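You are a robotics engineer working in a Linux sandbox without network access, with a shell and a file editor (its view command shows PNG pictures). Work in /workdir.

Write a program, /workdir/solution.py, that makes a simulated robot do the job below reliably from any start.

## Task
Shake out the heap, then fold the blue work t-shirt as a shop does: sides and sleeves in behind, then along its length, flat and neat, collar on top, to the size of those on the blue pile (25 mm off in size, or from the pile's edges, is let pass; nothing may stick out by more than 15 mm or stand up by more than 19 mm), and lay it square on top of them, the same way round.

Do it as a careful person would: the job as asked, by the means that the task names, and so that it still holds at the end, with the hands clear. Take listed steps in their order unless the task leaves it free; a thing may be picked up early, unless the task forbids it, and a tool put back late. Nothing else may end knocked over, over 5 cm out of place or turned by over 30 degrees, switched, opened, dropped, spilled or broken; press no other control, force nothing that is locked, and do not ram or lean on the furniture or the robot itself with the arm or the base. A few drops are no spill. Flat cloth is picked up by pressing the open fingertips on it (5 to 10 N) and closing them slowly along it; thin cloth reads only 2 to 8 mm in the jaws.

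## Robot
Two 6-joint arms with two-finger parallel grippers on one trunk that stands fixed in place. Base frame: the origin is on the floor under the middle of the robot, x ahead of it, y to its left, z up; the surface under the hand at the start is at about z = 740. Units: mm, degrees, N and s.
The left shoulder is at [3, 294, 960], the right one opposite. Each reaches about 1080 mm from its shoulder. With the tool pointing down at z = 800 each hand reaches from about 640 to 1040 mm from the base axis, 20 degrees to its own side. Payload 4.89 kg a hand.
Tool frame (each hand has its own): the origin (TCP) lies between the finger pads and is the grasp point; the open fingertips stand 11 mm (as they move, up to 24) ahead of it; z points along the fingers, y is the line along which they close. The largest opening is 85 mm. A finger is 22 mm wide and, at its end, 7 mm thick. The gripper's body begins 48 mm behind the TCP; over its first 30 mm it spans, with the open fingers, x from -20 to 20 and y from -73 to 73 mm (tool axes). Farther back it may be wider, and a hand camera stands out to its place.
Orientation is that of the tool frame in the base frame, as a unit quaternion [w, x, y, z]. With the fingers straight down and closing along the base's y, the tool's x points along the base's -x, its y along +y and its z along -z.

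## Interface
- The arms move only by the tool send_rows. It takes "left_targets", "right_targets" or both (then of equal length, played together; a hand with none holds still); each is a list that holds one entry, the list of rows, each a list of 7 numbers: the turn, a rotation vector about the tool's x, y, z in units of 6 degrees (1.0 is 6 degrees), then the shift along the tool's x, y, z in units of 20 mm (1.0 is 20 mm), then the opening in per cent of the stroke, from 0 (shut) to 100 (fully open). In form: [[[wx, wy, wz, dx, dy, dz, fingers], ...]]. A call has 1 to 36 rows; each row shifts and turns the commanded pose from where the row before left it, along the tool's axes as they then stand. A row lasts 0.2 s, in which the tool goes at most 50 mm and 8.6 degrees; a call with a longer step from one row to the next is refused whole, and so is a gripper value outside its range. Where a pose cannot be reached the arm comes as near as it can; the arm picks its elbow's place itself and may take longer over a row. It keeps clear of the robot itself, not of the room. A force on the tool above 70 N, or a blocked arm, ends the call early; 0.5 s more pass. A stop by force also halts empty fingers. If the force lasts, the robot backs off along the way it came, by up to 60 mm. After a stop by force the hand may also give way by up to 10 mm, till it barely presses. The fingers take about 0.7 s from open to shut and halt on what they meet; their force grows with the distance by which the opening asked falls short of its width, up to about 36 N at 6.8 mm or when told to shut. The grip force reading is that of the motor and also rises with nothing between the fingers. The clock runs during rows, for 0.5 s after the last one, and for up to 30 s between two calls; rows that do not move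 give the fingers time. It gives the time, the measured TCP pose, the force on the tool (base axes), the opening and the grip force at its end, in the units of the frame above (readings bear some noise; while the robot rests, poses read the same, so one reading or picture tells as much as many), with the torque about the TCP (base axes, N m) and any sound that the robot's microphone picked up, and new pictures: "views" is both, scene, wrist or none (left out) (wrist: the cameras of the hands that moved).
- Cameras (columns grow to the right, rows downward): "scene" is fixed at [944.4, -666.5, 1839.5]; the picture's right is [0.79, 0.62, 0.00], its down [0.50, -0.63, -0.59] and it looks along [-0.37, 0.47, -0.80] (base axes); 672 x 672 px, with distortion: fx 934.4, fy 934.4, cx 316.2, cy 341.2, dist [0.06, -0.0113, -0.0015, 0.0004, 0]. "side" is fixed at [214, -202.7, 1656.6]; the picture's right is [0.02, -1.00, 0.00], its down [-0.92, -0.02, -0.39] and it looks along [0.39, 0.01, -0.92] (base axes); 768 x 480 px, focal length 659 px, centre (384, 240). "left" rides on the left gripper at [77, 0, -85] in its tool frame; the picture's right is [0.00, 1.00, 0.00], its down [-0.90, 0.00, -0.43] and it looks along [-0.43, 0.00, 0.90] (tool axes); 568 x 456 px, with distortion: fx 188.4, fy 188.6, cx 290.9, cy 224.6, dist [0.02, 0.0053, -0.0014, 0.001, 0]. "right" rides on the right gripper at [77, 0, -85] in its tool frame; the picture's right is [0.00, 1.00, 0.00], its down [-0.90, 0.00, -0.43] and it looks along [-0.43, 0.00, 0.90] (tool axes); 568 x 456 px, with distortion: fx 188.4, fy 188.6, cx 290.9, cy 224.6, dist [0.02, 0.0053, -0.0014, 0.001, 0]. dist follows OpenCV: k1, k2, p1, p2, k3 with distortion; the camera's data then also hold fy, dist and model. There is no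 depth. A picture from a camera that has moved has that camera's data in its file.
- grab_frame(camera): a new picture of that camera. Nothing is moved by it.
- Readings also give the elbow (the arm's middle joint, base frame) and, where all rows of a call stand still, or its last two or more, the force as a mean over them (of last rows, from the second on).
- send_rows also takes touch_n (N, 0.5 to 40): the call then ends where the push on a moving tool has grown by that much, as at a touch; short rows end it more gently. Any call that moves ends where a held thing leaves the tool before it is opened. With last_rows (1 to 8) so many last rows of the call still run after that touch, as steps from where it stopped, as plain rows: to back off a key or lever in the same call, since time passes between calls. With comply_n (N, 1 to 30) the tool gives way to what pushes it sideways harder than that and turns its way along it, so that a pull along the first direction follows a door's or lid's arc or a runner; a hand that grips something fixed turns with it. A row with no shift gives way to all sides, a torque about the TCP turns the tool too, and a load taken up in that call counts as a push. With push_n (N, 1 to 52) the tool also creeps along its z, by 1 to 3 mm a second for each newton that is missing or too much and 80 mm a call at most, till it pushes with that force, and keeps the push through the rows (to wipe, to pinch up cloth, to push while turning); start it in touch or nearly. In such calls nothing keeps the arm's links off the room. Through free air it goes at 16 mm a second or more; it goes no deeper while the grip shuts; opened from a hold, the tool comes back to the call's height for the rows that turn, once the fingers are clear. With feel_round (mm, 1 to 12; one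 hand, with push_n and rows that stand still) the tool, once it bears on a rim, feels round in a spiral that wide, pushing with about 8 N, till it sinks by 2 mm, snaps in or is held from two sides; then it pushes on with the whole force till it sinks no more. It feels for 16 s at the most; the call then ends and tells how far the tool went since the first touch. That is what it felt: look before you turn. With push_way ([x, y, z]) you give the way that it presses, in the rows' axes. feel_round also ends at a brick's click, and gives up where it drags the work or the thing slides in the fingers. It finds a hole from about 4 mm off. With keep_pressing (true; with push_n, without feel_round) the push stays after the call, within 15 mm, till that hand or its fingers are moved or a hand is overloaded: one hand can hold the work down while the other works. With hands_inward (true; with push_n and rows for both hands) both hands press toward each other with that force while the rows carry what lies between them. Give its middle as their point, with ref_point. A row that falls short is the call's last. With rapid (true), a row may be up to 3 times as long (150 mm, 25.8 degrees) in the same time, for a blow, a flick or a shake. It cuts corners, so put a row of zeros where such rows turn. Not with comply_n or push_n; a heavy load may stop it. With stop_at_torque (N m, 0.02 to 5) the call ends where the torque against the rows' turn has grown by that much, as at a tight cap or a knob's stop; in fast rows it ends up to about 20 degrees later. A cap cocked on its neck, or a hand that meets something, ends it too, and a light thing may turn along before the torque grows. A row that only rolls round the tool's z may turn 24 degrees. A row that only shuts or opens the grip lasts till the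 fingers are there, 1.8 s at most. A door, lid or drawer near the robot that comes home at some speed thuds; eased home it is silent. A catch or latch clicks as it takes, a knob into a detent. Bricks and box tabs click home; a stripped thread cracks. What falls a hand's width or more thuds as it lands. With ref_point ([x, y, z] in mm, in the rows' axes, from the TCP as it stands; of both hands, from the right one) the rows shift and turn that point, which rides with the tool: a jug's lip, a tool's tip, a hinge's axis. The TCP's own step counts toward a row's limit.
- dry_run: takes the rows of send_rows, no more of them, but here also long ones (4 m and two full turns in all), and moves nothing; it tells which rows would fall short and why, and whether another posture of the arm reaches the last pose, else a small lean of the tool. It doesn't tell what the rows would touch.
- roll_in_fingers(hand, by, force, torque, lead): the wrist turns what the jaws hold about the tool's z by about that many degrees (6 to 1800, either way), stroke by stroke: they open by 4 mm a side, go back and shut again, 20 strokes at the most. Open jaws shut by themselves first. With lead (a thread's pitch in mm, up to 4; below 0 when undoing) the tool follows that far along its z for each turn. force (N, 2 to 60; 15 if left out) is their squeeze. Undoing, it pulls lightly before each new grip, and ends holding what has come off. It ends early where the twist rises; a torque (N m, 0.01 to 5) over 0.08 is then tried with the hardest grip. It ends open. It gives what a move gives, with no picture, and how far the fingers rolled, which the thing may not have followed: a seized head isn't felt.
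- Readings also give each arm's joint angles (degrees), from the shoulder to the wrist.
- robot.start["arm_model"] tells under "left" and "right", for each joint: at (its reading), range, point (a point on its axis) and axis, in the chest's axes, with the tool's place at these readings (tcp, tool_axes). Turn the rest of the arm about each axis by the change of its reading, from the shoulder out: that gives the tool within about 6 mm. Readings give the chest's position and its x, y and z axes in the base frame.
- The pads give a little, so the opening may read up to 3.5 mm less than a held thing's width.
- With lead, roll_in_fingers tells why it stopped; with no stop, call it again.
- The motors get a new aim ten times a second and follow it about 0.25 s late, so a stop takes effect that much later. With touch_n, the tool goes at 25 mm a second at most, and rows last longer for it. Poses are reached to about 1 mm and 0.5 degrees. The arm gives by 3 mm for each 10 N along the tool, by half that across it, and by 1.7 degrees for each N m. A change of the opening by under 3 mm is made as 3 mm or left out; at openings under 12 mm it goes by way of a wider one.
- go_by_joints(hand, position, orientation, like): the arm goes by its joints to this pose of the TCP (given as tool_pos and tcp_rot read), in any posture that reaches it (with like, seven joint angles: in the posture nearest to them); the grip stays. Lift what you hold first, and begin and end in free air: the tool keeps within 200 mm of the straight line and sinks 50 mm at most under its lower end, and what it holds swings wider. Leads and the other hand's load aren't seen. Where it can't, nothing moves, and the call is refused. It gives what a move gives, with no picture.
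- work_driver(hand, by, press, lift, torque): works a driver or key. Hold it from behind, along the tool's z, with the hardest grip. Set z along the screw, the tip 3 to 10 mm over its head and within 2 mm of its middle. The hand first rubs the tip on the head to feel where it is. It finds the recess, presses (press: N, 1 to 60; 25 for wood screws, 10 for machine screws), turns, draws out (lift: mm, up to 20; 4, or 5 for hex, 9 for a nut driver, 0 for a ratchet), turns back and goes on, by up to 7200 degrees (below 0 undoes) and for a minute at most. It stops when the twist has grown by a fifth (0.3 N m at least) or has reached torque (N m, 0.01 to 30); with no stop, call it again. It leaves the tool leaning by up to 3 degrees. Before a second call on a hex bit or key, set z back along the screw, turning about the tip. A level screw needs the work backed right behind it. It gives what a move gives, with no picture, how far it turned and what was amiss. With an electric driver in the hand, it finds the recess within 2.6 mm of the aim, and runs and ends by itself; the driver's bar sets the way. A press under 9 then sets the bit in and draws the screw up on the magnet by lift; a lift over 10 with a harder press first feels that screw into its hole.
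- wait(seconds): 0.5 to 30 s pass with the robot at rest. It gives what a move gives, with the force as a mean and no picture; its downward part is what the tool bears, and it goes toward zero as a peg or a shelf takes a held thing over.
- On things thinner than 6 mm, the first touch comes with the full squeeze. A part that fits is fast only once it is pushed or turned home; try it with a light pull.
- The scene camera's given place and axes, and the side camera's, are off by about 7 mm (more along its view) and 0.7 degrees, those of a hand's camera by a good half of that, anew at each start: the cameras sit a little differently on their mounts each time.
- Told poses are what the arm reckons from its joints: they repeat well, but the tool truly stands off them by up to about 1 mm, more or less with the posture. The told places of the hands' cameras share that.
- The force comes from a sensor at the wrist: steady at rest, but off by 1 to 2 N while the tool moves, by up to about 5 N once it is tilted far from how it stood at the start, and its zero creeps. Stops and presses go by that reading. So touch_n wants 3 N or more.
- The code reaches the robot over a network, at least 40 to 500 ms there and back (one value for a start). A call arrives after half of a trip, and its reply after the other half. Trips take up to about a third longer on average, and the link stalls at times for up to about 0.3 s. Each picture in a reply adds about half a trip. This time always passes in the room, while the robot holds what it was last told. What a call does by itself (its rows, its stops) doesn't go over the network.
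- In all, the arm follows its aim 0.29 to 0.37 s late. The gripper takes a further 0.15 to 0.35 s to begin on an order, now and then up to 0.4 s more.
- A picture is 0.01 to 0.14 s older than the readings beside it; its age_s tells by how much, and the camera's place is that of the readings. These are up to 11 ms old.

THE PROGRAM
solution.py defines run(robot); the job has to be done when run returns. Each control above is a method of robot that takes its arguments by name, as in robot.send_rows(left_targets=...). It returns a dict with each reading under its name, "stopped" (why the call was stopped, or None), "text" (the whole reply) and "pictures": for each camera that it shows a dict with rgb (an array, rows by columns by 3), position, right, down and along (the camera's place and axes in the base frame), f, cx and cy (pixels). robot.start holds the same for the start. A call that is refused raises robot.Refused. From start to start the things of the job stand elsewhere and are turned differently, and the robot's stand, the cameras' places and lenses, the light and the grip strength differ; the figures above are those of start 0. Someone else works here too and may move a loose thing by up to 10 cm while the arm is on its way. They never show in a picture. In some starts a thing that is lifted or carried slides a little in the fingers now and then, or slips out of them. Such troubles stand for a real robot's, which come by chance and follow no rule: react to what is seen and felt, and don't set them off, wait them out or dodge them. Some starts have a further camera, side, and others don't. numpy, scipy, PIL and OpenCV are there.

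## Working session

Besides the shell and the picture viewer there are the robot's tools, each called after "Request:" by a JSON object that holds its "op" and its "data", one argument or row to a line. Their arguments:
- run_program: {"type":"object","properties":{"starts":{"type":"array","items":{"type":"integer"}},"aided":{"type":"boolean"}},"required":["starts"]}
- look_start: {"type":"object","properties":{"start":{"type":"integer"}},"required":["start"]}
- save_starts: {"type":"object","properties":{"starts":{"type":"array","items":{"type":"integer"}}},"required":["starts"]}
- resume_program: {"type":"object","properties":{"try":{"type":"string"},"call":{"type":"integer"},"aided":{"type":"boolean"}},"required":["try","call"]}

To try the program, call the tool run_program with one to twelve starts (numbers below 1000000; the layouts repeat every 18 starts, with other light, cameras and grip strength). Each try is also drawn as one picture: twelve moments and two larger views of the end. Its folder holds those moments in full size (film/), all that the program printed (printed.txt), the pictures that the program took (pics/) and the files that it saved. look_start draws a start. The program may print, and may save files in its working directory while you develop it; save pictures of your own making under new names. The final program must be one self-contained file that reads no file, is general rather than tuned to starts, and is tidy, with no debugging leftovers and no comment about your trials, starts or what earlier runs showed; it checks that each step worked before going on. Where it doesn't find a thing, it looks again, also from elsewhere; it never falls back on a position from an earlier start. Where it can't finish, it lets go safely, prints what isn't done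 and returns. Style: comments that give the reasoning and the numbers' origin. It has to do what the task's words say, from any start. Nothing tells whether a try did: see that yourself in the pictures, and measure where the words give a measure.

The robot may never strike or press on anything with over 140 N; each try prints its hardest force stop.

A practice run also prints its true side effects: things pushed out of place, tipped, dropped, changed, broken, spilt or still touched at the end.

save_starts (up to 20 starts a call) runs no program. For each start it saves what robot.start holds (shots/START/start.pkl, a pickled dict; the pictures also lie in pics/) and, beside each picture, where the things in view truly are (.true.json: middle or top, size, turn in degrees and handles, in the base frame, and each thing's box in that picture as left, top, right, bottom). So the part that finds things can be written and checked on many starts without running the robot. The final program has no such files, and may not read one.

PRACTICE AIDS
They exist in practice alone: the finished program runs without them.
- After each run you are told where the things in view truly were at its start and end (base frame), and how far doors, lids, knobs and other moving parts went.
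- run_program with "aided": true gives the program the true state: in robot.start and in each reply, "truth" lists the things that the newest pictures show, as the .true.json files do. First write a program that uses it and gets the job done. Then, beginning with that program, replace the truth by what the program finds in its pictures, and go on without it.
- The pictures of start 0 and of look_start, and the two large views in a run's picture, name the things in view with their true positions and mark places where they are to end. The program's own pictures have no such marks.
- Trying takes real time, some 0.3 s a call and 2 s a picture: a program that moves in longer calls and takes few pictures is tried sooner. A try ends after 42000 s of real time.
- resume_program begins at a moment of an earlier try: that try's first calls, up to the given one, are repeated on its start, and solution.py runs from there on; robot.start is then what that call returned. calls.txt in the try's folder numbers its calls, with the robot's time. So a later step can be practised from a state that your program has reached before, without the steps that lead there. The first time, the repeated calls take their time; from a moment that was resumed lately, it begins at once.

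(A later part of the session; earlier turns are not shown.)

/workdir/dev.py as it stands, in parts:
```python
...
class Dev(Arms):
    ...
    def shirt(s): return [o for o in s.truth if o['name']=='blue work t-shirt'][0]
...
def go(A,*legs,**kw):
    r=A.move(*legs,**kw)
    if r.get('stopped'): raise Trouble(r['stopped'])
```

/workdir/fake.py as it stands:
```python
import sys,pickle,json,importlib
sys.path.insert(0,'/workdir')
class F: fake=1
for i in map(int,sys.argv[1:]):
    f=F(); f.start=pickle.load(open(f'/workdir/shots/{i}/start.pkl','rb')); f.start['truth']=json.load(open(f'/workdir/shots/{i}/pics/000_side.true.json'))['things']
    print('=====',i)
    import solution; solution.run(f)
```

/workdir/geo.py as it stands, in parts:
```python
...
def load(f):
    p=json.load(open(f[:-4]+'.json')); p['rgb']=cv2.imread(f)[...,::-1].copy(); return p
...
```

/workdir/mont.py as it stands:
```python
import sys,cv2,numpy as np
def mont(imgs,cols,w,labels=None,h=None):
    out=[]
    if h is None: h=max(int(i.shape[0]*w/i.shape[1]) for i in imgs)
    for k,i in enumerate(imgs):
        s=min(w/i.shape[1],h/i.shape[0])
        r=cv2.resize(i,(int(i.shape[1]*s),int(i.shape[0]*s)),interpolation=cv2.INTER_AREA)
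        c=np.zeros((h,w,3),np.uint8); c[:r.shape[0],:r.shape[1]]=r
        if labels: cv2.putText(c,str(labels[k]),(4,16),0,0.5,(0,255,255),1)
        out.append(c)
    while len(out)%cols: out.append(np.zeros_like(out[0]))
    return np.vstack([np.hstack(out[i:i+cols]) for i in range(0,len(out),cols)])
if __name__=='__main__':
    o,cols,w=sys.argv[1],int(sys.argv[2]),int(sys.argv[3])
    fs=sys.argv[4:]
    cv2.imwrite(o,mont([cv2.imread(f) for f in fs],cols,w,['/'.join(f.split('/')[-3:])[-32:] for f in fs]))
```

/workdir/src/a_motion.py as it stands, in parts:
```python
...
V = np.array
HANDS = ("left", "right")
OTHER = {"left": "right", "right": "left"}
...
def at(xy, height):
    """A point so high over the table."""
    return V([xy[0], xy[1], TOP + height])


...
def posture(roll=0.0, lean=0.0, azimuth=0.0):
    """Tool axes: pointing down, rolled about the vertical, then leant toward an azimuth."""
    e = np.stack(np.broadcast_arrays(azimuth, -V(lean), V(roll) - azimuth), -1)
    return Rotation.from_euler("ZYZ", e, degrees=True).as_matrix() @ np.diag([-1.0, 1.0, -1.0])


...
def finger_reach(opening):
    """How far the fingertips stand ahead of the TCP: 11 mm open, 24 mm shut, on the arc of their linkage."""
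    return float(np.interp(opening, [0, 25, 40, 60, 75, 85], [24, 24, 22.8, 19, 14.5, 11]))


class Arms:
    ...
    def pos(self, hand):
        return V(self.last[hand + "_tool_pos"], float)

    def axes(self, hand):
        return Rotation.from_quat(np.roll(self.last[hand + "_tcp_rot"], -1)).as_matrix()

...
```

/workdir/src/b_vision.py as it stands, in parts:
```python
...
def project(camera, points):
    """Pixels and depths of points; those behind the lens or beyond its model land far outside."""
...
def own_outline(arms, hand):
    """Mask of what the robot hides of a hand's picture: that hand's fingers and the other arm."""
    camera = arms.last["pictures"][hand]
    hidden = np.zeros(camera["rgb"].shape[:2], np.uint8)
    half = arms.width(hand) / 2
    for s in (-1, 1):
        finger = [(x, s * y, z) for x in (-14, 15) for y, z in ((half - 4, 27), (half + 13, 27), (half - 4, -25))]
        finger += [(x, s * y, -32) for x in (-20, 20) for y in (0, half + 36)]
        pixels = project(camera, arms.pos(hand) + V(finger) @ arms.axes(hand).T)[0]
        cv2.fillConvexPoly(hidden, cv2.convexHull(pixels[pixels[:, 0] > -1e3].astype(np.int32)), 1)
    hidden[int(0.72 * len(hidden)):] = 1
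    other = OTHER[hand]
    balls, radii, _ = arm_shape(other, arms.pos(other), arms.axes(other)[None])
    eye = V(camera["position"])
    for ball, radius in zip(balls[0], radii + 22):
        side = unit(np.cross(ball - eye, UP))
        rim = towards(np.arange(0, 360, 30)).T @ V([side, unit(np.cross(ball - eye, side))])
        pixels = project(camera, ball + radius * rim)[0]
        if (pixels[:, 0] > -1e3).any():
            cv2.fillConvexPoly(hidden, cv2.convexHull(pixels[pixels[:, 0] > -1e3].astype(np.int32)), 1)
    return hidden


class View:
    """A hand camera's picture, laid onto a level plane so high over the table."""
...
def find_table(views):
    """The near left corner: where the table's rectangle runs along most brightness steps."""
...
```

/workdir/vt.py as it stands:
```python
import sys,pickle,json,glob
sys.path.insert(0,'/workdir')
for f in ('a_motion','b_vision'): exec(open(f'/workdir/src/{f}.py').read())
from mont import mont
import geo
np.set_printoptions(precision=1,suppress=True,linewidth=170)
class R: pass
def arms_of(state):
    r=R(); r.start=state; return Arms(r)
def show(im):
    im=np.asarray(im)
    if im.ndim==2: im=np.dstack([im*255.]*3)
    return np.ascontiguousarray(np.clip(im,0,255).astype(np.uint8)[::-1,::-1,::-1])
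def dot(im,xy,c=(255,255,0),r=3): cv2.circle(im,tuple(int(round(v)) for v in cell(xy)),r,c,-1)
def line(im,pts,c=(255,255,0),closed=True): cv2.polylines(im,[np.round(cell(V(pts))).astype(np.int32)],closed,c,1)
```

View /workdir/v/a.png

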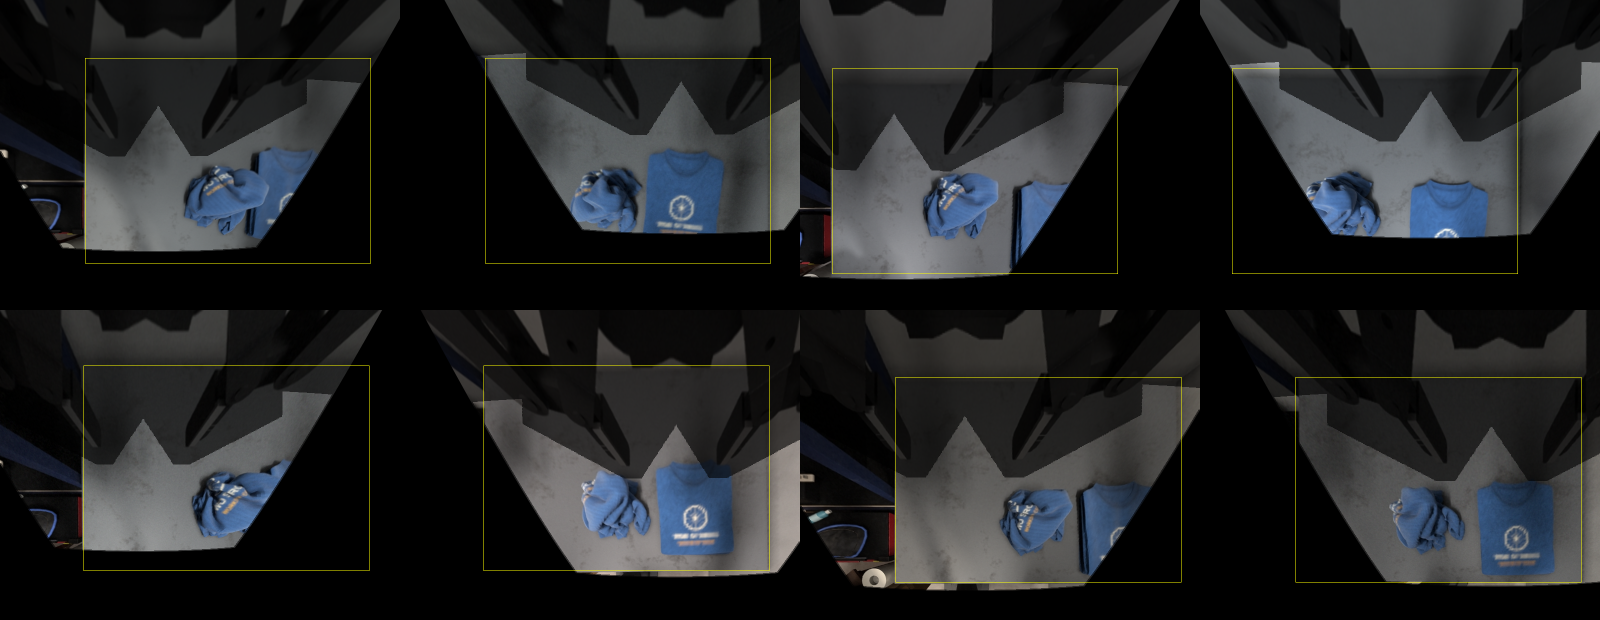

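```bash
cd /workdir && python3 - <<'EOF'
s=open('src/b_vision.py').read()
a=s.index("    for s in (-1, 1):\n        finger"); b=s.index("    other = OTHER[hand]")
s=s[:a]+"""    tip = finger_reach(2 * half) + 3
    for s in (-1, 1):
        pad = [(x, s * y, z) for x in (-13, 13) for y in (half - 3, half + 11) for z in (tip, tip - 45)]
        link = [(x, s * y, z) for x in (-18, 18) for y, z in ((half - 3, tip - 38), (half + 22, tip - 38), (8, -55), (75, -55))]
        for part in (pad, link):
            pixels = project(camera, arms.pos(hand) + V(part) @ arms.axes(hand).T)[0]
            cv2.fillConvexPoly(hidden, cv2.convexHull(pixels[pixels[:, 0] > -1e3].astype(np.int32)), 1)
    hidden[int(0.7 * len(hidden)):] = 1
"""+s[b:]
open('src/b_vision.py','w').write(s)
EOF
python3 - <<'EOF'
from vt import *
ims=[]
for i in (0,2,5):
    A=arms_of(pickle.load(open(f'shots/{i}/start.pkl','rb')))
    for h in HANDS:
        m=own_outline(A,h); im=A.last['pictures'][h]['rgb'].copy()
        cv2.drawContours(im,cv2.findContours(m,0,1)[0],-1,(255,255,0),1); ims.append(im[...,::-1])
cv2.imwrite('v/a.png',mont(ims,3,500))
EOF
cat > solution.py <<'EOF'
import sys,pickle; sys.path.insert(0,'/workdir')
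from dev import *
exec(open('/workdir/src/b_vision.py').read())
def views(A,z=0): return [View(A.last['pictures'][h],own_outline(A,h),z) for h in HANDS if h in A.last['pictures']]
def run(robot):
    A=Dev(robot); print('start',time.strftime('%T'))
    def save(n):
        if not A.fake: pickle.dump(A.last,open(n+'.pkl','wb'))
    A.corner=V([160,find_table(views(A))[1]]); X0,YL=A.corner
    L=lambda x,y,z,l=10: dict(p=at((x,y),z),axes=posture(0,l,0),open=50)
    go(A,dict(left=L(400,YL-300,520),right=L(400,YL-800,520)),look=True); save('a')
    if not A.fake: A.corner=find_table(views(A))
    X0,YL=A.corner; print(A.corner)
    go(A,dict(left=L(X0+240,YL-250,550),right=L(X0+240,YL-830,550)),look=True); save('b')
    if not A.fake: print(find_table(views(A)))
    c=A.shirt()['centre']
    go(A,dict(left=L(c[0]-80,c[1]-20,330,0),right=L(X0+240,YL-930,500)),look=True); save('c')
    print('end',time.strftime('%T'))
EOF
python3 fake.py 0 1 2 12 17
```

```text
===== 0
start 23:44:11
-- rows 8 {'room': 75, 'limits': 111, 'arms': 314} cpu 0.01 maxlean {'left': 10, 'right': 10}
[160. 338.]
-- rows 2 {'room': 142, 'limits': 113, 'arms': 320} cpu 0.0 maxlean {'left': 10, 'right': 10}
-- rows 9 {'room': 137, 'limits': 117, 'arms': 169} cpu 0.02 maxlean {'left': 7, 'right': 12}
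end 23:44:12
===== 1
start 23:44:12
-- rows 9 {'room': 52, 'limits': 151, 'arms': 323} cpu 0.02 maxlean {'left': 10, 'right': 10}
[160. 546.]
-- rows 2 {'room': 110, 'limits': 133, 'arms': 396} cpu 0.0 maxlean {'left': 10, 'right': 10}
-- rows 9 {'room': 59, 'limits': 108, 'arms': 358} cpu 0.02 maxlean {'left': 7, 'right': 12}
end 23:44:12
===== 2
start 23:44:12
-- rows 8 {'room': 97, 'limits': 153, 'arms': 356} cpu 0.01 maxlean {'left': 10, 'right': 10}
[160. 550.]
-- rows 2 {'room': 104, 'limits': 131, 'arms': 396} cpu 0.0 maxlean {'left': 10, 'right': 10}
-- rows 8 {'room': 57, 'limits': 111, 'arms': 319} cpu 0.01 maxlean {'left': 7, 'right': 12}
end 23:44:12
===== 12
start 23:44:12
-- rows 4 {'room': 86, 'limits': 120, 'arms': 264} cpu 0.01 maxlean {'left': 10, 'right': 10}
[160. 296.]
-- rows 2 {'room': 129, 'limits': 124, 'arms': 268} cpu 0.0 maxlean {'left': 10, 'right': 10}
-- rows 9 {'room': 131, 'limits': 131, 'arms': 90} cpu 0.02 maxlean {'left': 7, 'right': 12}
end 23:44:12
===== 17
start 23:44:12
-- rows 6 {'room': 58, 'limits': 152, 'arms': 356} cpu 0.01 maxlean {'left': 10, 'right': 10}
[160. 548.]
-- rows 2 {'room': 107, 'limits': 132, 'arms': 396} cpu 0.0 maxlean {'left': 10, 'right': 10}
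-- rows 9 {'room': 58, 'limits': 108, 'arms': 298} cpu 0.02 maxlean {'left': 7, 'right': 12}
end 23:44:13
```

View /workdir/v/a.png

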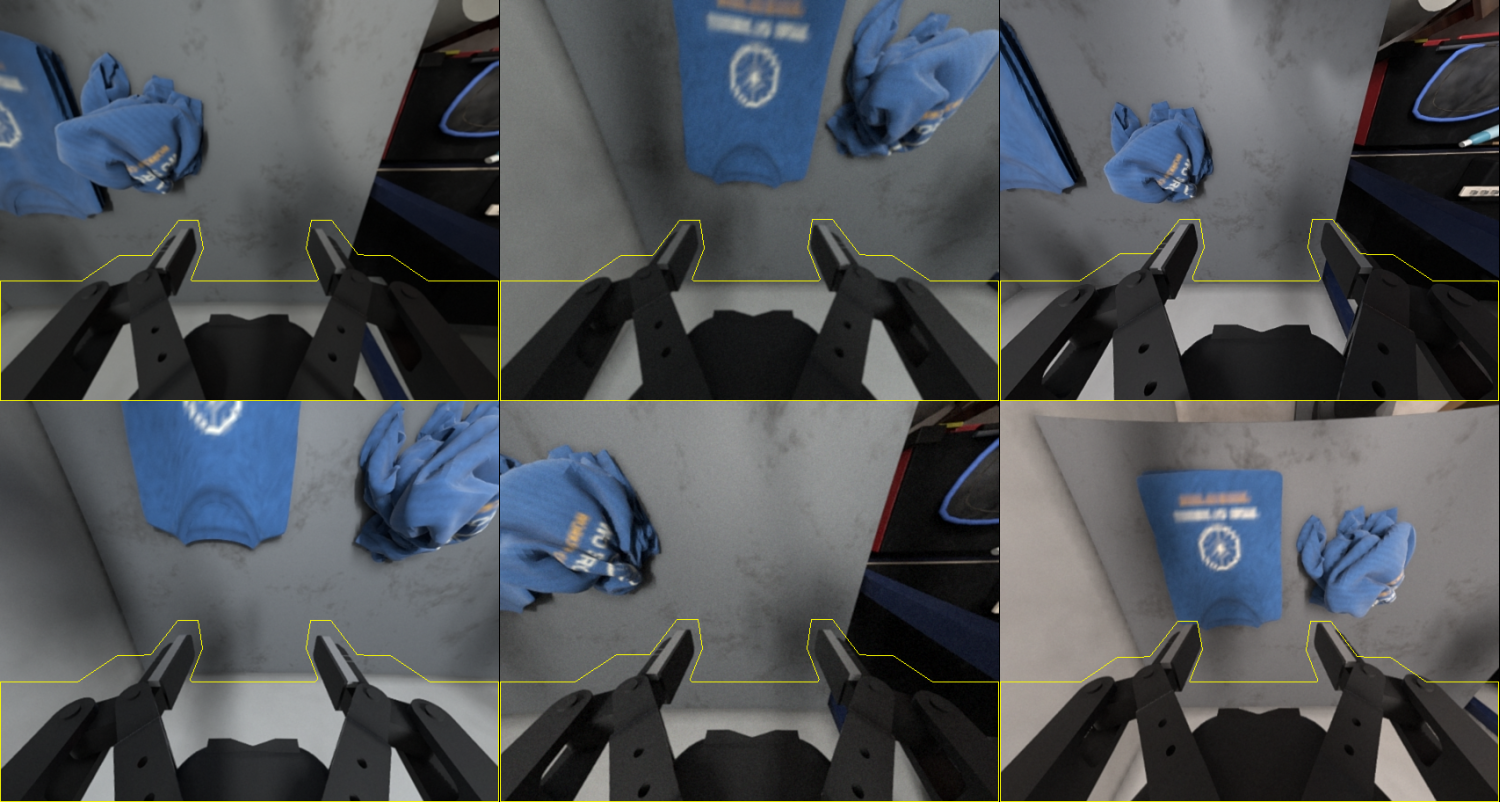

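```bash
cd /workdir && sed -i 's/for y in (half - 3, half + 11)/for y in (half - 4, half + 14)/' src/b_vision.py
```

```text
(no output)
```

Request:
{"op": "run_program", "data": {
  "starts": [0,1,2,3,4,5,6,7,8],
  "aided": true
}}

```text
start 0: the program ran to its end; ended at 10 s after 3 calls; force stops 0; side effects: none; picture: runs/017_start0/film.png
truly, at the start (base frame, mm): blue work t-shirt middle [522.0, -169.0, 780.0], its own corners (two of the hem, then the upper outer ends) [[414.0, -121.0, 742.0], [540.0, -155.0, 741.0], [390.0, -234.0, 741.0], [477.0, -79.0, 741.0]], the middle of its top edge [639.0, -238.0, 745.0], 13% lying open; folded blue work t-shirt middle [537.0, -450.0, 769.0], turned -95.0 degrees; folded blue work t-shirt middle [541.0, -464.0, 749.0], turned -98.0 degrees
truly, at the end (base frame, mm): blue work t-shirt middle [522.0, -169.0, 780.0], its own corners (two of the hem, then the upper outer ends) [[414.0, -121.0, 742.0], [540.0, -155.0, 741.0], [390.0, -234.0, 741.0], [477.0, -79.0, 741.0]], the middle of its top edge [639.0, -238.0, 745.0], 13% lying open; folded blue work t-shirt middle [537.0, -450.0, 769.0], turned -95.0 degrees; folded blue work t-shirt middle [541.0, -464.0, 749.0], turned -98.0 degrees
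start 23:44:44
-- rows 8 {'room': 75, 'limits': 111, 'arms': 314} cpu 0.01 maxlean {'left': 10, 'right': 10}
   real 2.6 clock 2.6  
   left is [ 400.1   38.  1259.6] err [ 0.1  0.  -0.4] F [-0.3, -0.3, -0.1] w 50.4 0.1
   right is [ 400.5 -461.2 1260.3] err [0.5 0.8 0.3] F [0.3, 0.0, -0.3] w 50.0 0.1
   truth [[414, -121, 742], [540, -155, 741], [390, -234, 741], [477, -79, 741]] neck [639.0, -238.0, 745.0] open 0.13 top 877.0
[274. 336.]
-- rows 3 {'room': 160, 'limits': 149, 'arms': 350} cpu 0.0 maxlean {'left': 10, 'right': 10}
   real 2.3 clock 5.5  
   left is [ 512.5   85.5 1290.7] err [-1.5 -0.5  0.7] F [0.1, -0.5, 0.2] w 50.4 0.1
   right is [ 512.7 -494.  1290.2] err [-1.3  0.   0.2] F [0.6, 0.0, 0.1] w 50.4 0.1
   truth [[414, -121, 742], [540, -155, 741], [390, -234, 741], [477, -79, 741]] neck [639.0, -238.0, 745.0] open 0.13 top 877.0
[292. 338.]
-- rows 9 {'room': 116, 'limits': 188, 'arms': 172} cpu 0.02 maxlean {'left': 7, 'right': 12}
   real 3.2 clock 9.6  
   left is [ 444.3 -188.2 1070.4] err [2.3 0.8 0.4] F [-0.3, -0.8, 0.1] w 50.4 0.0
   right is [ 516.  -593.3 1239.6] err [ 2.   0.7 -0.4] F [0.1, 0.0, 0.5] w 50.0 0.0
   truth [[414, -121, 742], [540, -155, 741], [390, -234, 741], [477, -79, 741]] neck [639.0, -238.0, 745.0] open 0.13 top 877.0
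end 23:44:52

start 1: the program ran to its end; ended at 11 s after 3 calls; force stops 0; side effects: none; picture: runs/017_start1/film.png
truly, at the start (base frame, mm): blue work t-shirt middle [704.0, 53.0, 780.0], its own corners (two of the hem, then the upper outer ends) [[587.0, 36.0, 742.0], [711.0, 74.0, 742.0], [628.0, -72.0, 741.0], [617.0, 105.0, 741.0]], the middle of its top edge [840.0, 58.0, 745.0], 13% lying open; folded blue work t-shirt middle [619.0, -309.0, 769.0], turned -92.0 degrees; folded blue work t-shirt middle [625.0, -320.0, 749.0], turned -94.0 degrees
truly, at the end (base frame, mm): blue work t-shirt middle [704.0, 53.0, 780.0], its own corners (two of the hem, then the upper outer ends) [[587.0, 36.0, 742.0], [711.0, 74.0, 742.0], [628.0, -72.0, 741.0], [617.0, 105.0, 741.0]], the middle of its top edge [840.0, 58.0, 745.0], 13% lying open
start 23:44:43
-- rows 9 {'room': 52, 'limits': 151, 'arms': 323} cpu 0.02 maxlean {'left': 10, 'right': 10}
   real 3.1 clock 3.1  
   left is [ 399.4  246.  1259.7] err [-0.6  0.  -0.3] F [-0.2, 0.2, -0.1] w 50.4 0.0
   right is [ 399.6 -254.  1259.1] err [-0.4  0.  -0.9] F [0.8, 0.1, 0.0] w 50.4 0.1
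   truth [[587, 36, 742], [711, 74, 742], [628, -72, 741], [617, 105, 741]] neck [840.0, 58.0, 745.0] open 0.13 top 877.0
[368. 542.]
-- rows 6 {'room': 113, 'limits': 176, 'arms': 369} cpu 0.01 maxlean {'left': 12, 'right': 12}
   real 2.9 clock 6.6  
   left is [ 608.   292.  1289.6] err [ 0.   0.  -0.4] F [-0.1, 0.0, -0.2] w 50.4 0.1
   right is [ 606.4 -288.1 1291.9] err [-1.6 -0.1  1.9] F [0.4, 0.2, -0.2] w 50.4 0.1
   truth [[587, 36, 742], [711, 74, 742], [628, -72, 741], [617, 105, 741]] neck [840.0, 58.0, 745.0] open 0.13 top 877.0
[386. 544.]
-- rows 8 {'room': 40, 'limits': 204, 'arms': 302} cpu 0.01 maxlean {'left': 7, 'right': 12}
   real 3.0 clock 10.5  
   left is [ 624.3   34.3 1069.7] err [ 0.3  1.3 -0.3] F [-0.4, -0.1, -0.3] w 50.4 0.0
   right is [ 609.1 -387.3 1238.5] err [ 1.1  0.7 -1.5] F [0.0, -0.1, 0.2] w 50.4 0.0
   truth [[587, 36, 742], [711, 74, 742], [628, -72, 741], [617, 105, 741]] neck [840.0, 58.0, 745.0] open 0.13 top 877.0
end 23:44:52

start 2: the program ran to its end; ended at 9 s after 3 calls; force stops 0; side effects: none; picture: runs/017_start2/film.png
truly, at the start (base frame, mm): blue work t-shirt middle [492.0, 78.0, 780.0], its own corners (two of the hem, then the upper outer ends) [[373.0, 85.0, 742.0], [503.0, 97.0, 742.0], [391.0, -29.0, 741.0], [418.0, 146.0, 741.0]], the middle of its top edge [625.0, 54.0, 745.0], 13% lying open; folded blue work t-shirt middle [409.0, -303.0, 769.0], turned -94.0 degrees; folded blue work t-shirt middle [414.0, -316.0, 749.0], turned -96.0 degrees
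truly, at the end (base frame, mm): blue work t-shirt middle [492.0, 78.0, 780.0], its own corners (two of the hem, then the upper outer ends) [[373.0, 85.0, 742.0], [503.0, 97.0, 742.0], [391.0, -29.0, 741.0], [418.0, 146.0, 741.0]], the middle of its top edge [625.0, 54.0, 745.0], 13% lying open
start 23:44:42
-- rows 8 {'room': 97, 'limits': 153, 'arms': 356} cpu 0.01 maxlean {'left': 10, 'right': 10}
   real 3.1 clock 3.4  
   left is [ 401.   250.8 1260.1] err [1.  0.8 0.1] F [0.0, 0.0, 0.5] w 50.4 0.1
   right is [ 401.4 -249.4 1259.5] err [ 1.4  0.6 -0.5] F [-0.7, 0.2, -0.4] w 50.4 0.1
   truth [[373, 85, 742], [503, 97, 742], [391, -29, 741], [418, 146, 741]] neck [625.0, 54.0, 745.0] open 0.13 top 877.0
[192. 550.]
-- rows 2 {'room': 105, 'limits': 156, 'arms': 396} cpu 0.0 maxlean {'left': 10, 'right': 10}
   real 2.0 clock 5.5  
   left is [ 430.8  299.6 1289.9] err [-1.2 -0.4 -0.1] F [0.2, 0.3, 0.2] w 50.4 0.1
   right is [ 429.8 -280.3 1290.9] err [-2.2 -0.3  0.9] F [-0.5, 0.1, -0.5] w 50.4 0.1
   truth [[373, 85, 742], [503, 97, 742], [391, -29, 741], [418, 146, 741]] neck [625.0, 54.0, 745.0] open 0.13 top 877.0
[190. 550.]
-- rows 8 {'room': 52, 'limits': 142, 'arms': 319} cpu 0.01 maxlean {'left': 8, 'right': 12}
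   real 2.8 clock 8.8  
   left is [ 411.1   58.1 1071.1] err [-0.9  0.1  1.1] F [-0.2, -0.1, 0.1] w 50.4 0.0
   right is [ 432.9 -380.4 1239.6] err [ 0.9 -0.4 -0.4] F [0.0, 0.4, 0.4] w 50.4 0.1
   truth [[373, 85, 742], [503, 97, 742], [391, -29, 741], [418, 146, 741]] neck [625.0, 54.0, 745.0] open 0.13 top 877.0
end 23:44:50

start 3: the program ran to its end; ended at 7 s after 3 calls; force stops 0; side effects: none; picture: runs/017_start3/film.png
truly, at the start (base frame, mm): blue work t-shirt middle [557.0, 41.0, 780.0], its own corners (two of the hem, then the upper outer ends) [[440.0, 61.0, 742.0], [570.0, 59.0, 742.0], [445.0, -54.0, 741.0], [490.0, 117.0, 741.0]], the middle of its top edge [687.0, 3.0, 745.0], 13% lying open; folded blue work t-shirt middle [555.0, -354.0, 769.0], turned -89.0 degrees; folded blue work t-shirt middle [561.0, -361.0, 749.0], turned -92.0 degrees
truly, at the end (base frame, mm): blue work t-shirt middle [557.0, 41.0, 780.0], its own corners (two of the hem, then the upper outer ends) [[440.0, 61.0, 742.0], [570.0, 59.0, 742.0], [445.0, -54.0, 741.0], [490.0, 117.0, 741.0]], the middle of its top edge [687.0, 3.0, 745.0], 13% lying open
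start 23:44:56
-- rows 8 {'room': 45, 'limits': 129, 'arms': 356} cpu 0.01 maxlean {'left': 10, 'right': 10}
   real 2.4 clock 2.5  
   left is [ 400.1  193.6 1259.8] err [ 0.1 -0.4 -0.2] F [0.4, 0.6, -1.4] w 50.4 0.0
   right is [ 400.1 -306.  1259.3] err [ 0.1  0.  -0.7] F [1.3, 0.4, -0.2] w 50.4 0.2
   truth [[440, 61, 742], [570, 59, 742], [445, -54, 741], [490, 117, 741]] neck [687.0, 3.0, 745.0] open 0.13 top 877.0
[326. 492.]
-- rows 4 {'room': 129, 'limits': 162, 'arms': 376} cpu 0.01 maxlean {'left': 12, 'right': 12}
   real 1.7 clock 4.2  
   left is [ 565.4  242.4 1291. ] err [-0.6  0.4  1. ] F [0.5, 0.6, -0.4] w 50.4 0.1
   right is [ 566.  -338.1 1291. ] err [ 0.  -0.1  1. ] F [-0.5, 0.4, 0.0] w 50.4 0.0
   truth [[440, 61, 742], [570, 59, 742], [445, -54, 741], [490, 117, 741]] neck [687.0, 3.0, 745.0] open 0.13 top 877.0
[330. 492.]
-- rows 8 {'room': 57, 'limits': 200, 'arms': 347} cpu 0.01 maxlean {'left': 7, 'right': 12}
   real 2.1 clock 6.8  
   left is [ 477.    20.2 1069. ] err [ 0.  -0.8 -1. ] F [-0.1, 0.2, 0.2] w 50.4 0.1
   right is [ 565.4 -437.8 1239.4] err [-0.6  0.2 -0.6] F [0.3, 0.8, 0.0] w 50.4 0.0
   truth [[440, 61, 742], [570, 59, 742], [445, -54, 741], [490, 117, 741]] neck [687.0, 3.0, 745.0] open 0.13 top 877.0
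end 23:45:03

start 4: the program ran to its end; ended at 10 s after 3 calls; force stops 0; side effects: none; picture: runs/017_start4/film.png
truly, at the start (base frame, mm): blue work t-shirt middle [540.0, -84.0, 780.0], its own corners (two of the hem, then the upper outer ends) [[421.0, -80.0, 742.0], [550.0, -64.0, 741.0], [442.0, -194.0, 741.0], [463.0, -18.0, 741.0]], the middle of its top edge [674.0, -103.0, 745.0], 13% lying open; folded blue work t-shirt middle [496.0, -375.0, 769.0], turned -90.0 degrees; folded blue work t-shirt middle [502.0, -384.0, 749.0], turned -93.0 degrees
truly, at the end (base frame, mm): blue work t-shirt middle [540.0, -84.0, 780.0], its own corners (two of the hem, then the upper outer ends) [[421.0, -80.0, 742.0], [550.0, -64.0, 741.0], [442.0, -194.0, 741.0], [463.0, -18.0, 741.0]], the middle of its top edge [674.0, -103.0, 745.0], 13% lying open; folded blue work t-shirt middle [496.0, -375.0, 769.0], turned -90.0 degrees; folded blue work t-shirt middle [502.0, -384.0, 749.0], turned -93.0 degrees
start 23:44:42
-- rows 6 {'room': 54, 'limits': 114, 'arms': 356} cpu 0.01 maxlean {'left': 10, 'right': 10}
   real 2.8 clock 3.2  
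   left is [ 401.   142.  1259.7] err [ 1.   0.  -0.3] F [0.2, 0.4, 0.2] w 50.4 0.1
   right is [ 401.4 -357.9 1259.9] err [ 1.4  0.1 -0.1] F [0.0, -0.1, -0.2] w 50.4 0.1
   truth [[421, -80, 742], [550, -64, 741], [442, -194, 741], [463, -18, 741]] neck [674.0, -103.0, 745.0] open 0.13 top 877.0
[266. 442.]
-- rows 3 {'room': 147, 'limits': 148, 'arms': 383} cpu 0.0 maxlean {'left': 10, 'right': 10}
   real 2.6 clock 6.0  
   left is [ 504.5  191.9 1290.9] err [-1.5 -0.1  0.9] F [0.4, 0.3, 0.1] w 50.4 0.1
   right is [ 504.5 -387.8 1290.6] err [-1.5  0.2  0.6] F [0.2, 0.1, -0.4] w 50.4 0.0
   truth [[421, -80, 742], [550, -64, 741], [442, -194, 741], [463, -18, 741]] neck [674.0, -103.0, 745.0] open 0.13 top 877.0
[282. 442.]
-- rows 9 {'room': 82, 'limits': 195, 'arms': 256} cpu 0.02 maxlean {'left': 7, 'right': 12}
   real 3.3 clock 10.1  
   left is [ 460.2 -104.8 1070.7] err [ 0.2 -0.8  0.7] F [-0.3, 0.7, 0.2] w 50.4 0.1
   right is [ 505.8 -487.1 1239.1] err [-0.2  0.9 -0.9] F [0.1, 0.7, 0.2] w 50.4 0.0
   truth [[421, -80, 742], [550, -64, 741], [442, -194, 741], [463, -18, 741]] neck [674.0, -103.0, 745.0] open 0.13 top 877.0
end 23:44:51

start 5: the program ran to its end; ended at 9 s after 3 calls; force stops 0; side effects: none; picture: runs/017_start5/film.png
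truly, at the start (base frame, mm): blue work t-shirt middle [532.0, -194.0, 780.0], its own corners (two of the hem, then the upper outer ends) [[413.0, -200.0, 742.0], [541.0, -174.0, 741.0], [444.0, -312.0, 741.0], [450.0, -134.0, 741.0]], the middle of its top edge [667.0, -202.0, 745.0], 13% lying open; folded blue work t-shirt middle [530.0, -496.0, 769.0], turned -88.0 degrees; folded blue work t-shirt middle [536.0, -502.0, 749.0], turned -91.0 degrees
truly, at the end (base frame, mm): blue work t-shirt middle [532.0, -194.0, 780.0], its own corners (two of the hem, then the upper outer ends) [[413.0, -200.0, 742.0], [541.0, -174.0, 741.0], [444.0, -312.0, 741.0], [450.0, -134.0, 741.0]], the middle of its top edge [667.0, -202.0, 745.0], 13% lying open; folded blue work t-shirt middle [530.0, -496.0, 769.0], turned -88.0 degrees; folded blue work t-shirt middle [536.0, -502.0, 749.0], turned -91.0 degrees
start 23:44:41
-- rows 8 {'room': 31, 'limits': 110, 'arms': 321} cpu 0.01 maxlean {'left': 10, 'right': 10}
   real 2.3 clock 2.8  
   left is [ 399.7   44.5 1259.4] err [-0.3  0.5 -0.6] F [0.1, 0.7, -0.2] w 50.4 0.0
   right is [ 399.6 -455.5 1260.1] err [-0.4  0.5  0.1] F [-0.3, 0.1, 0.4] w 50.0 0.0
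   truth [[413, -200, 742], [541, -174, 741], [444, -312, 741], [450, -134, 741]] neck [667.0, -202.0, 745.0] open 0.13 top 877.0
[274. 344.]
-- rows 3 {'room': 163, 'limits': 148, 'arms': 357} cpu 0.0 maxlean {'left': 10, 'right': 10}
   real 2.4 clock 5.2  
   left is [ 514.2   93.5 1290. ] err [ 0.2 -0.5  0. ] F [0.1, 0.3, -0.4] w 50.4 0.0
   right is [ 514.9 -486.2 1289.8] err [ 0.9 -0.2 -0.2] F [-0.1, 0.1, 0.7] w 50.4 0.0
   truth [[413, -200, 742], [541, -174, 741], [444, -312, 741], [450, -134, 741]] neck [667.0, -202.0, 745.0] open 0.13 top 877.0
[288. 344.]
-- rows 9 {'room': 113, 'limits': 181, 'arms': 175} cpu 0.02 maxlean {'left': 7, 'right': 12}
   real 3.1 clock 8.7  
   left is [ 452.  -214.4 1069.6] err [ 0.  -0.4 -0.4] F [-0.1, 0.3, 0.0] w 50.4 0.1
   right is [ 513.  -586.4 1239.4] err [-1.  -0.4 -0.6] F [0.0, 0.2, 0.8] w 50.0 0.1
   truth [[413, -200, 742], [541, -174, 741], [444, -312, 741], [450, -134, 741]] neck [667.0, -202.0, 745.0] open 0.13 top 877.0
end 23:44:50

start 6: the program ran to its end; ended at 8 s after 3 calls; force stops 0; side effects: none; picture: runs/017_start6/film.png
truly, at the start (base frame, mm): blue work t-shirt middle [679.0, 20.0, 780.0], its own corners (two of the hem, then the upper outer ends) [[562.0, 46.0, 742.0], [692.0, 37.0, 741.0], [562.0, -70.0, 741.0], [616.0, 99.0, 741.0]], the middle of its top edge [806.0, -24.0, 745.0], 13% lying open; folded blue work t-shirt middle [629.0, -303.0, 769.0], turned -95.0 degrees; folded blue work t-shirt middle [633.0, -317.0, 749.0], turned -98.0 degrees
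truly, at the end (base frame, mm): blue work t-shirt middle [679.0, 20.0, 780.0], its own corners (two of the hem, then the upper outer ends) [[562.0, 46.0, 742.0], [692.0, 37.0, 741.0], [562.0, -70.0, 741.0], [616.0, 99.0, 741.0]], the middle of its top edge [806.0, -24.0, 745.0], 13% lying open; folded blue work t-shirt middle [629.0, -303.0, 769.0], turned -95.0 degrees; folded blue work t-shirt middle [633.0, -317.0, 749.0], turned -98.0 degrees
start 23:44:58
-- rows 8 {'room': 106, 'limits': 150, 'arms': 356} cpu 0.01 maxlean {'left': 10, 'right': 10}
   real 2.4 clock 2.9  
   left is [ 399.8  244.1 1259.9] err [-0.2  0.1 -0.1] F [0.6, 0.5, -0.1] w 50.5 0.1
   right is [ 400.1 -256.5 1259.9] err [ 0.1 -0.5 -0.1] F [1.1, -0.2, 0.4] w 50.5 0.0
   truth [[562, 46, 742], [692, 37, 741], [562, -70, 741], [616, 99, 741]] neck [806.0, -24.0, 745.0] open 0.13 top 877.0
[372. 538.]
-- rows 6 {'room': 118, 'limits': 176, 'arms': 370} cpu 0.01 maxlean {'left': 12, 'right': 12}
   real 2.2 clock 5.2  
   left is [ 612.   288.3 1290.9] err [0.  0.3 0.9] F [0.3, 0.3, 1.0] w 50.5 0.0
   right is [ 611.7 -291.3 1290.8] err [-0.3  0.7  0.8] F [0.9, 0.0, 0.4] w 50.5 0.0
   truth [[562, 46, 742], [692, 37, 741], [562, -70, 741], [616, 99, 741]] neck [806.0, -24.0, 745.0] open 0.13 top 877.0
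[396. 538.]
-- rows 9 {'room': 41, 'limits': 204, 'arms': 272} cpu 0.02 maxlean {'left': 7, 'right': 12}
   real 2.3 clock 8.1  
   left is [ 599.3   -0.5 1069.9] err [ 0.3 -0.5 -0.1] F [0.2, 0.0, 0.0] w 50.5 0.2
   right is [ 612.6 -392.1 1239.9] err [ 0.6 -0.1 -0.1] F [0.4, 0.1, 0.6] w 50.5 0.1
   truth [[562, 46, 742], [692, 37, 741], [562, -70, 741], [616, 99, 741]] neck [806.0, -24.0, 745.0] open 0.13 top 877.0
end 23:45:05

start 7: the program ran to its end; ended at 11 s after 3 calls; force stops 0; side effects: none; picture: runs/017_start7/film.png
truly, at the start (base frame, mm): blue work t-shirt middle [612.0, -193.0, 780.0], its own corners (two of the hem, then the upper outer ends) [[494.0, -180.0, 742.0], [624.0, -175.0, 742.0], [506.0, -295.0, 741.0], [541.0, -121.0, 741.0]], the middle of its top edge [745.0, -223.0, 745.0], 13% lying open; folded blue work t-shirt middle [541.0, -549.0, 769.0], turned -102.0 degrees; folded blue work t-shirt middle [542.0, -555.0, 749.0], turned -105.0 degrees
truly, at the end (base frame, mm): blue work t-shirt middle [612.0, -193.0, 780.0], its own corners (two of the hem, then the upper outer ends) [[494.0, -180.0, 742.0], [624.0, -175.0, 742.0], [506.0, -295.0, 741.0], [541.0, -121.0, 741.0]], the middle of its top edge [745.0, -223.0, 745.0], 13% lying open
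start 23:44:43
-- rows 8 {'room': 35, 'limits': 110, 'arms': 323} cpu 0.02 maxlean {'left': 10, 'right': 10}
   real 2.9 clock 3.0  
   left is [ 399.5   46.3 1260.5] err [-0.5  0.3  0.5] F [-0.1, 1.0, 0.4] w 50.4 0.1
   right is [ 400.2 -453.4 1260.7] err [0.2 0.6 0.7] F [0.4, 0.1, -0.4] w 50.4 0.0
   truth [[494, -180, 742], [624, -175, 742], [506, -295, 741], [541, -121, 741]] neck [745.0, -223.0, 745.0] open 0.13 top 877.0
[278. 346.]
-- rows 3 {'room': 164, 'limits': 150, 'arms': 360} cpu 0.0 maxlean {'left': 10, 'right': 10}
   real 2.8 clock 6.2  
   left is [ 518.    95.4 1289.5] err [ 0.  -0.6 -0.5] F [1.0, 0.8, -0.4] w 50.4 0.1
   right is [ 516.9 -483.9 1290.1] err [-1.1  0.1  0.1] F [0.3, -0.3, -0.6] w 50.4 0.0
   truth [[494, -180, 742], [624, -175, 742], [506, -295, 741], [541, -121, 741]] neck [745.0, -223.0, 745.0] open 0.13 top 877.0
[282. 348.]
-- rows 9 {'room': 112, 'limits': 102, 'arms': 252} cpu 0.02 maxlean {'left': 7, 'right': 12}
   real 3.3 clock 10.7  
   left is [ 533.2 -213.7 1070.9] err [ 1.2 -0.7  0.9] F [0.1, 0.4, 0.5] w 50.4 0.0
   right is [ 519.8 -583.9 1239.6] err [ 1.8  0.1 -0.4] F [-0.2, 0.0, -0.4] w 50.4 0.0
   truth [[494, -180, 742], [624, -175, 742], [506, -295, 741], [541, -121, 741]] neck [745.0, -223.0, 745.0] open 0.13 top 877.0
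end 23:44:53

start 8: the program ran to its end; ended at 9 s after 3 calls; force stops 0; side effects: none; picture: runs/017_start8/film.png
truly, at the start (base frame, mm): blue work t-shirt middle [689.0, 22.0, 780.0], its own corners (two of the hem, then the upper outer ends) [[584.0, 78.0, 742.0], [707.0, 35.0, 742.0], [553.0, -34.0, 741.0], [650.0, 115.0, 741.0]], the middle of its top edge [801.0, -55.0, 745.0], 13% lying open; folded blue work t-shirt middle [590.0, -349.0, 769.0], turned -77.0 degrees; folded blue work t-shirt middle [594.0, -350.0, 749.0], turned -80.0 degrees
truly, at the end (base frame, mm): blue work t-shirt middle [689.0, 22.0, 780.0], its own corners (two of the hem, then the upper outer ends) [[584.0, 78.0, 742.0], [707.0, 35.0, 742.0], [553.0, -34.0, 741.0], [650.0, 115.0, 741.0]], the middle of its top edge [801.0, -55.0, 745.0], 13% lying open
start 23:44:56
-- rows 6 {'room': 106, 'limits': 150, 'arms': 344} cpu 0.01 maxlean {'left': 10, 'right': 10}
   real 2.3 clock 2.1  
   left is [ 400.4  244.3 1259.3] err [ 0.4  0.3 -0.7] F [0.9, 0.3, -0.8] w 50.4 0.0
   right is [ 400.5 -256.1 1260. ] err [ 0.5 -0.1  0. ] F [0.6, -0.4, -0.8] w 50.4 0.0
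   truth [[584, 78, 742], [707, 35, 742], [553, -34, 741], [650, 115, 741]] neck [801.0, -55.0, 745.0] open 0.13 top 877.0
[318. 546.]
-- rows 4 {'room': 111, 'limits': 182, 'arms': 376} cpu 0.0 maxlean {'left': 10, 'right': 10}
   real 2.1 clock 4.9  
   left is [ 556.4  296.  1292. ] err [-1.6  0.   2. ] F [0.0, 0.5, -0.6] w 50.4 0.0
   right is [ 556.8 -284.1 1290.7] err [-1.2 -0.1  0.7] F [0.1, -0.3, 0.1] w 50.4 0.1
   truth [[584, 78, 742], [707, 35, 742], [553, -34, 741], [650, 115, 741]] neck [801.0, -55.0, 745.0] open 0.13 top 877.0
[332. 544.]
-- rows 9 {'room': 42, 'limits': 204, 'arms': 272} cpu 0.02 maxlean {'left': 7, 'right': 12}
   real 2.8 clock 8.6  
   left is [ 611.     3.5 1069.1] err [ 2.   1.5 -0.9] F [0.0, 0.0, 0.1] w 50.4 0.0
   right is [ 559.1 -383.3 1239.3] err [ 1.1  0.7 -0.7] F [-0.6, 0.0, 0.3] w 50.4 0.0
   truth [[584, 78, 742], [707, 35, 742], [553, -34, 741], [650, 115, 741]] neck [801.0, -55.0, 745.0] open 0.13 top 877.0
end 23:45:04
```

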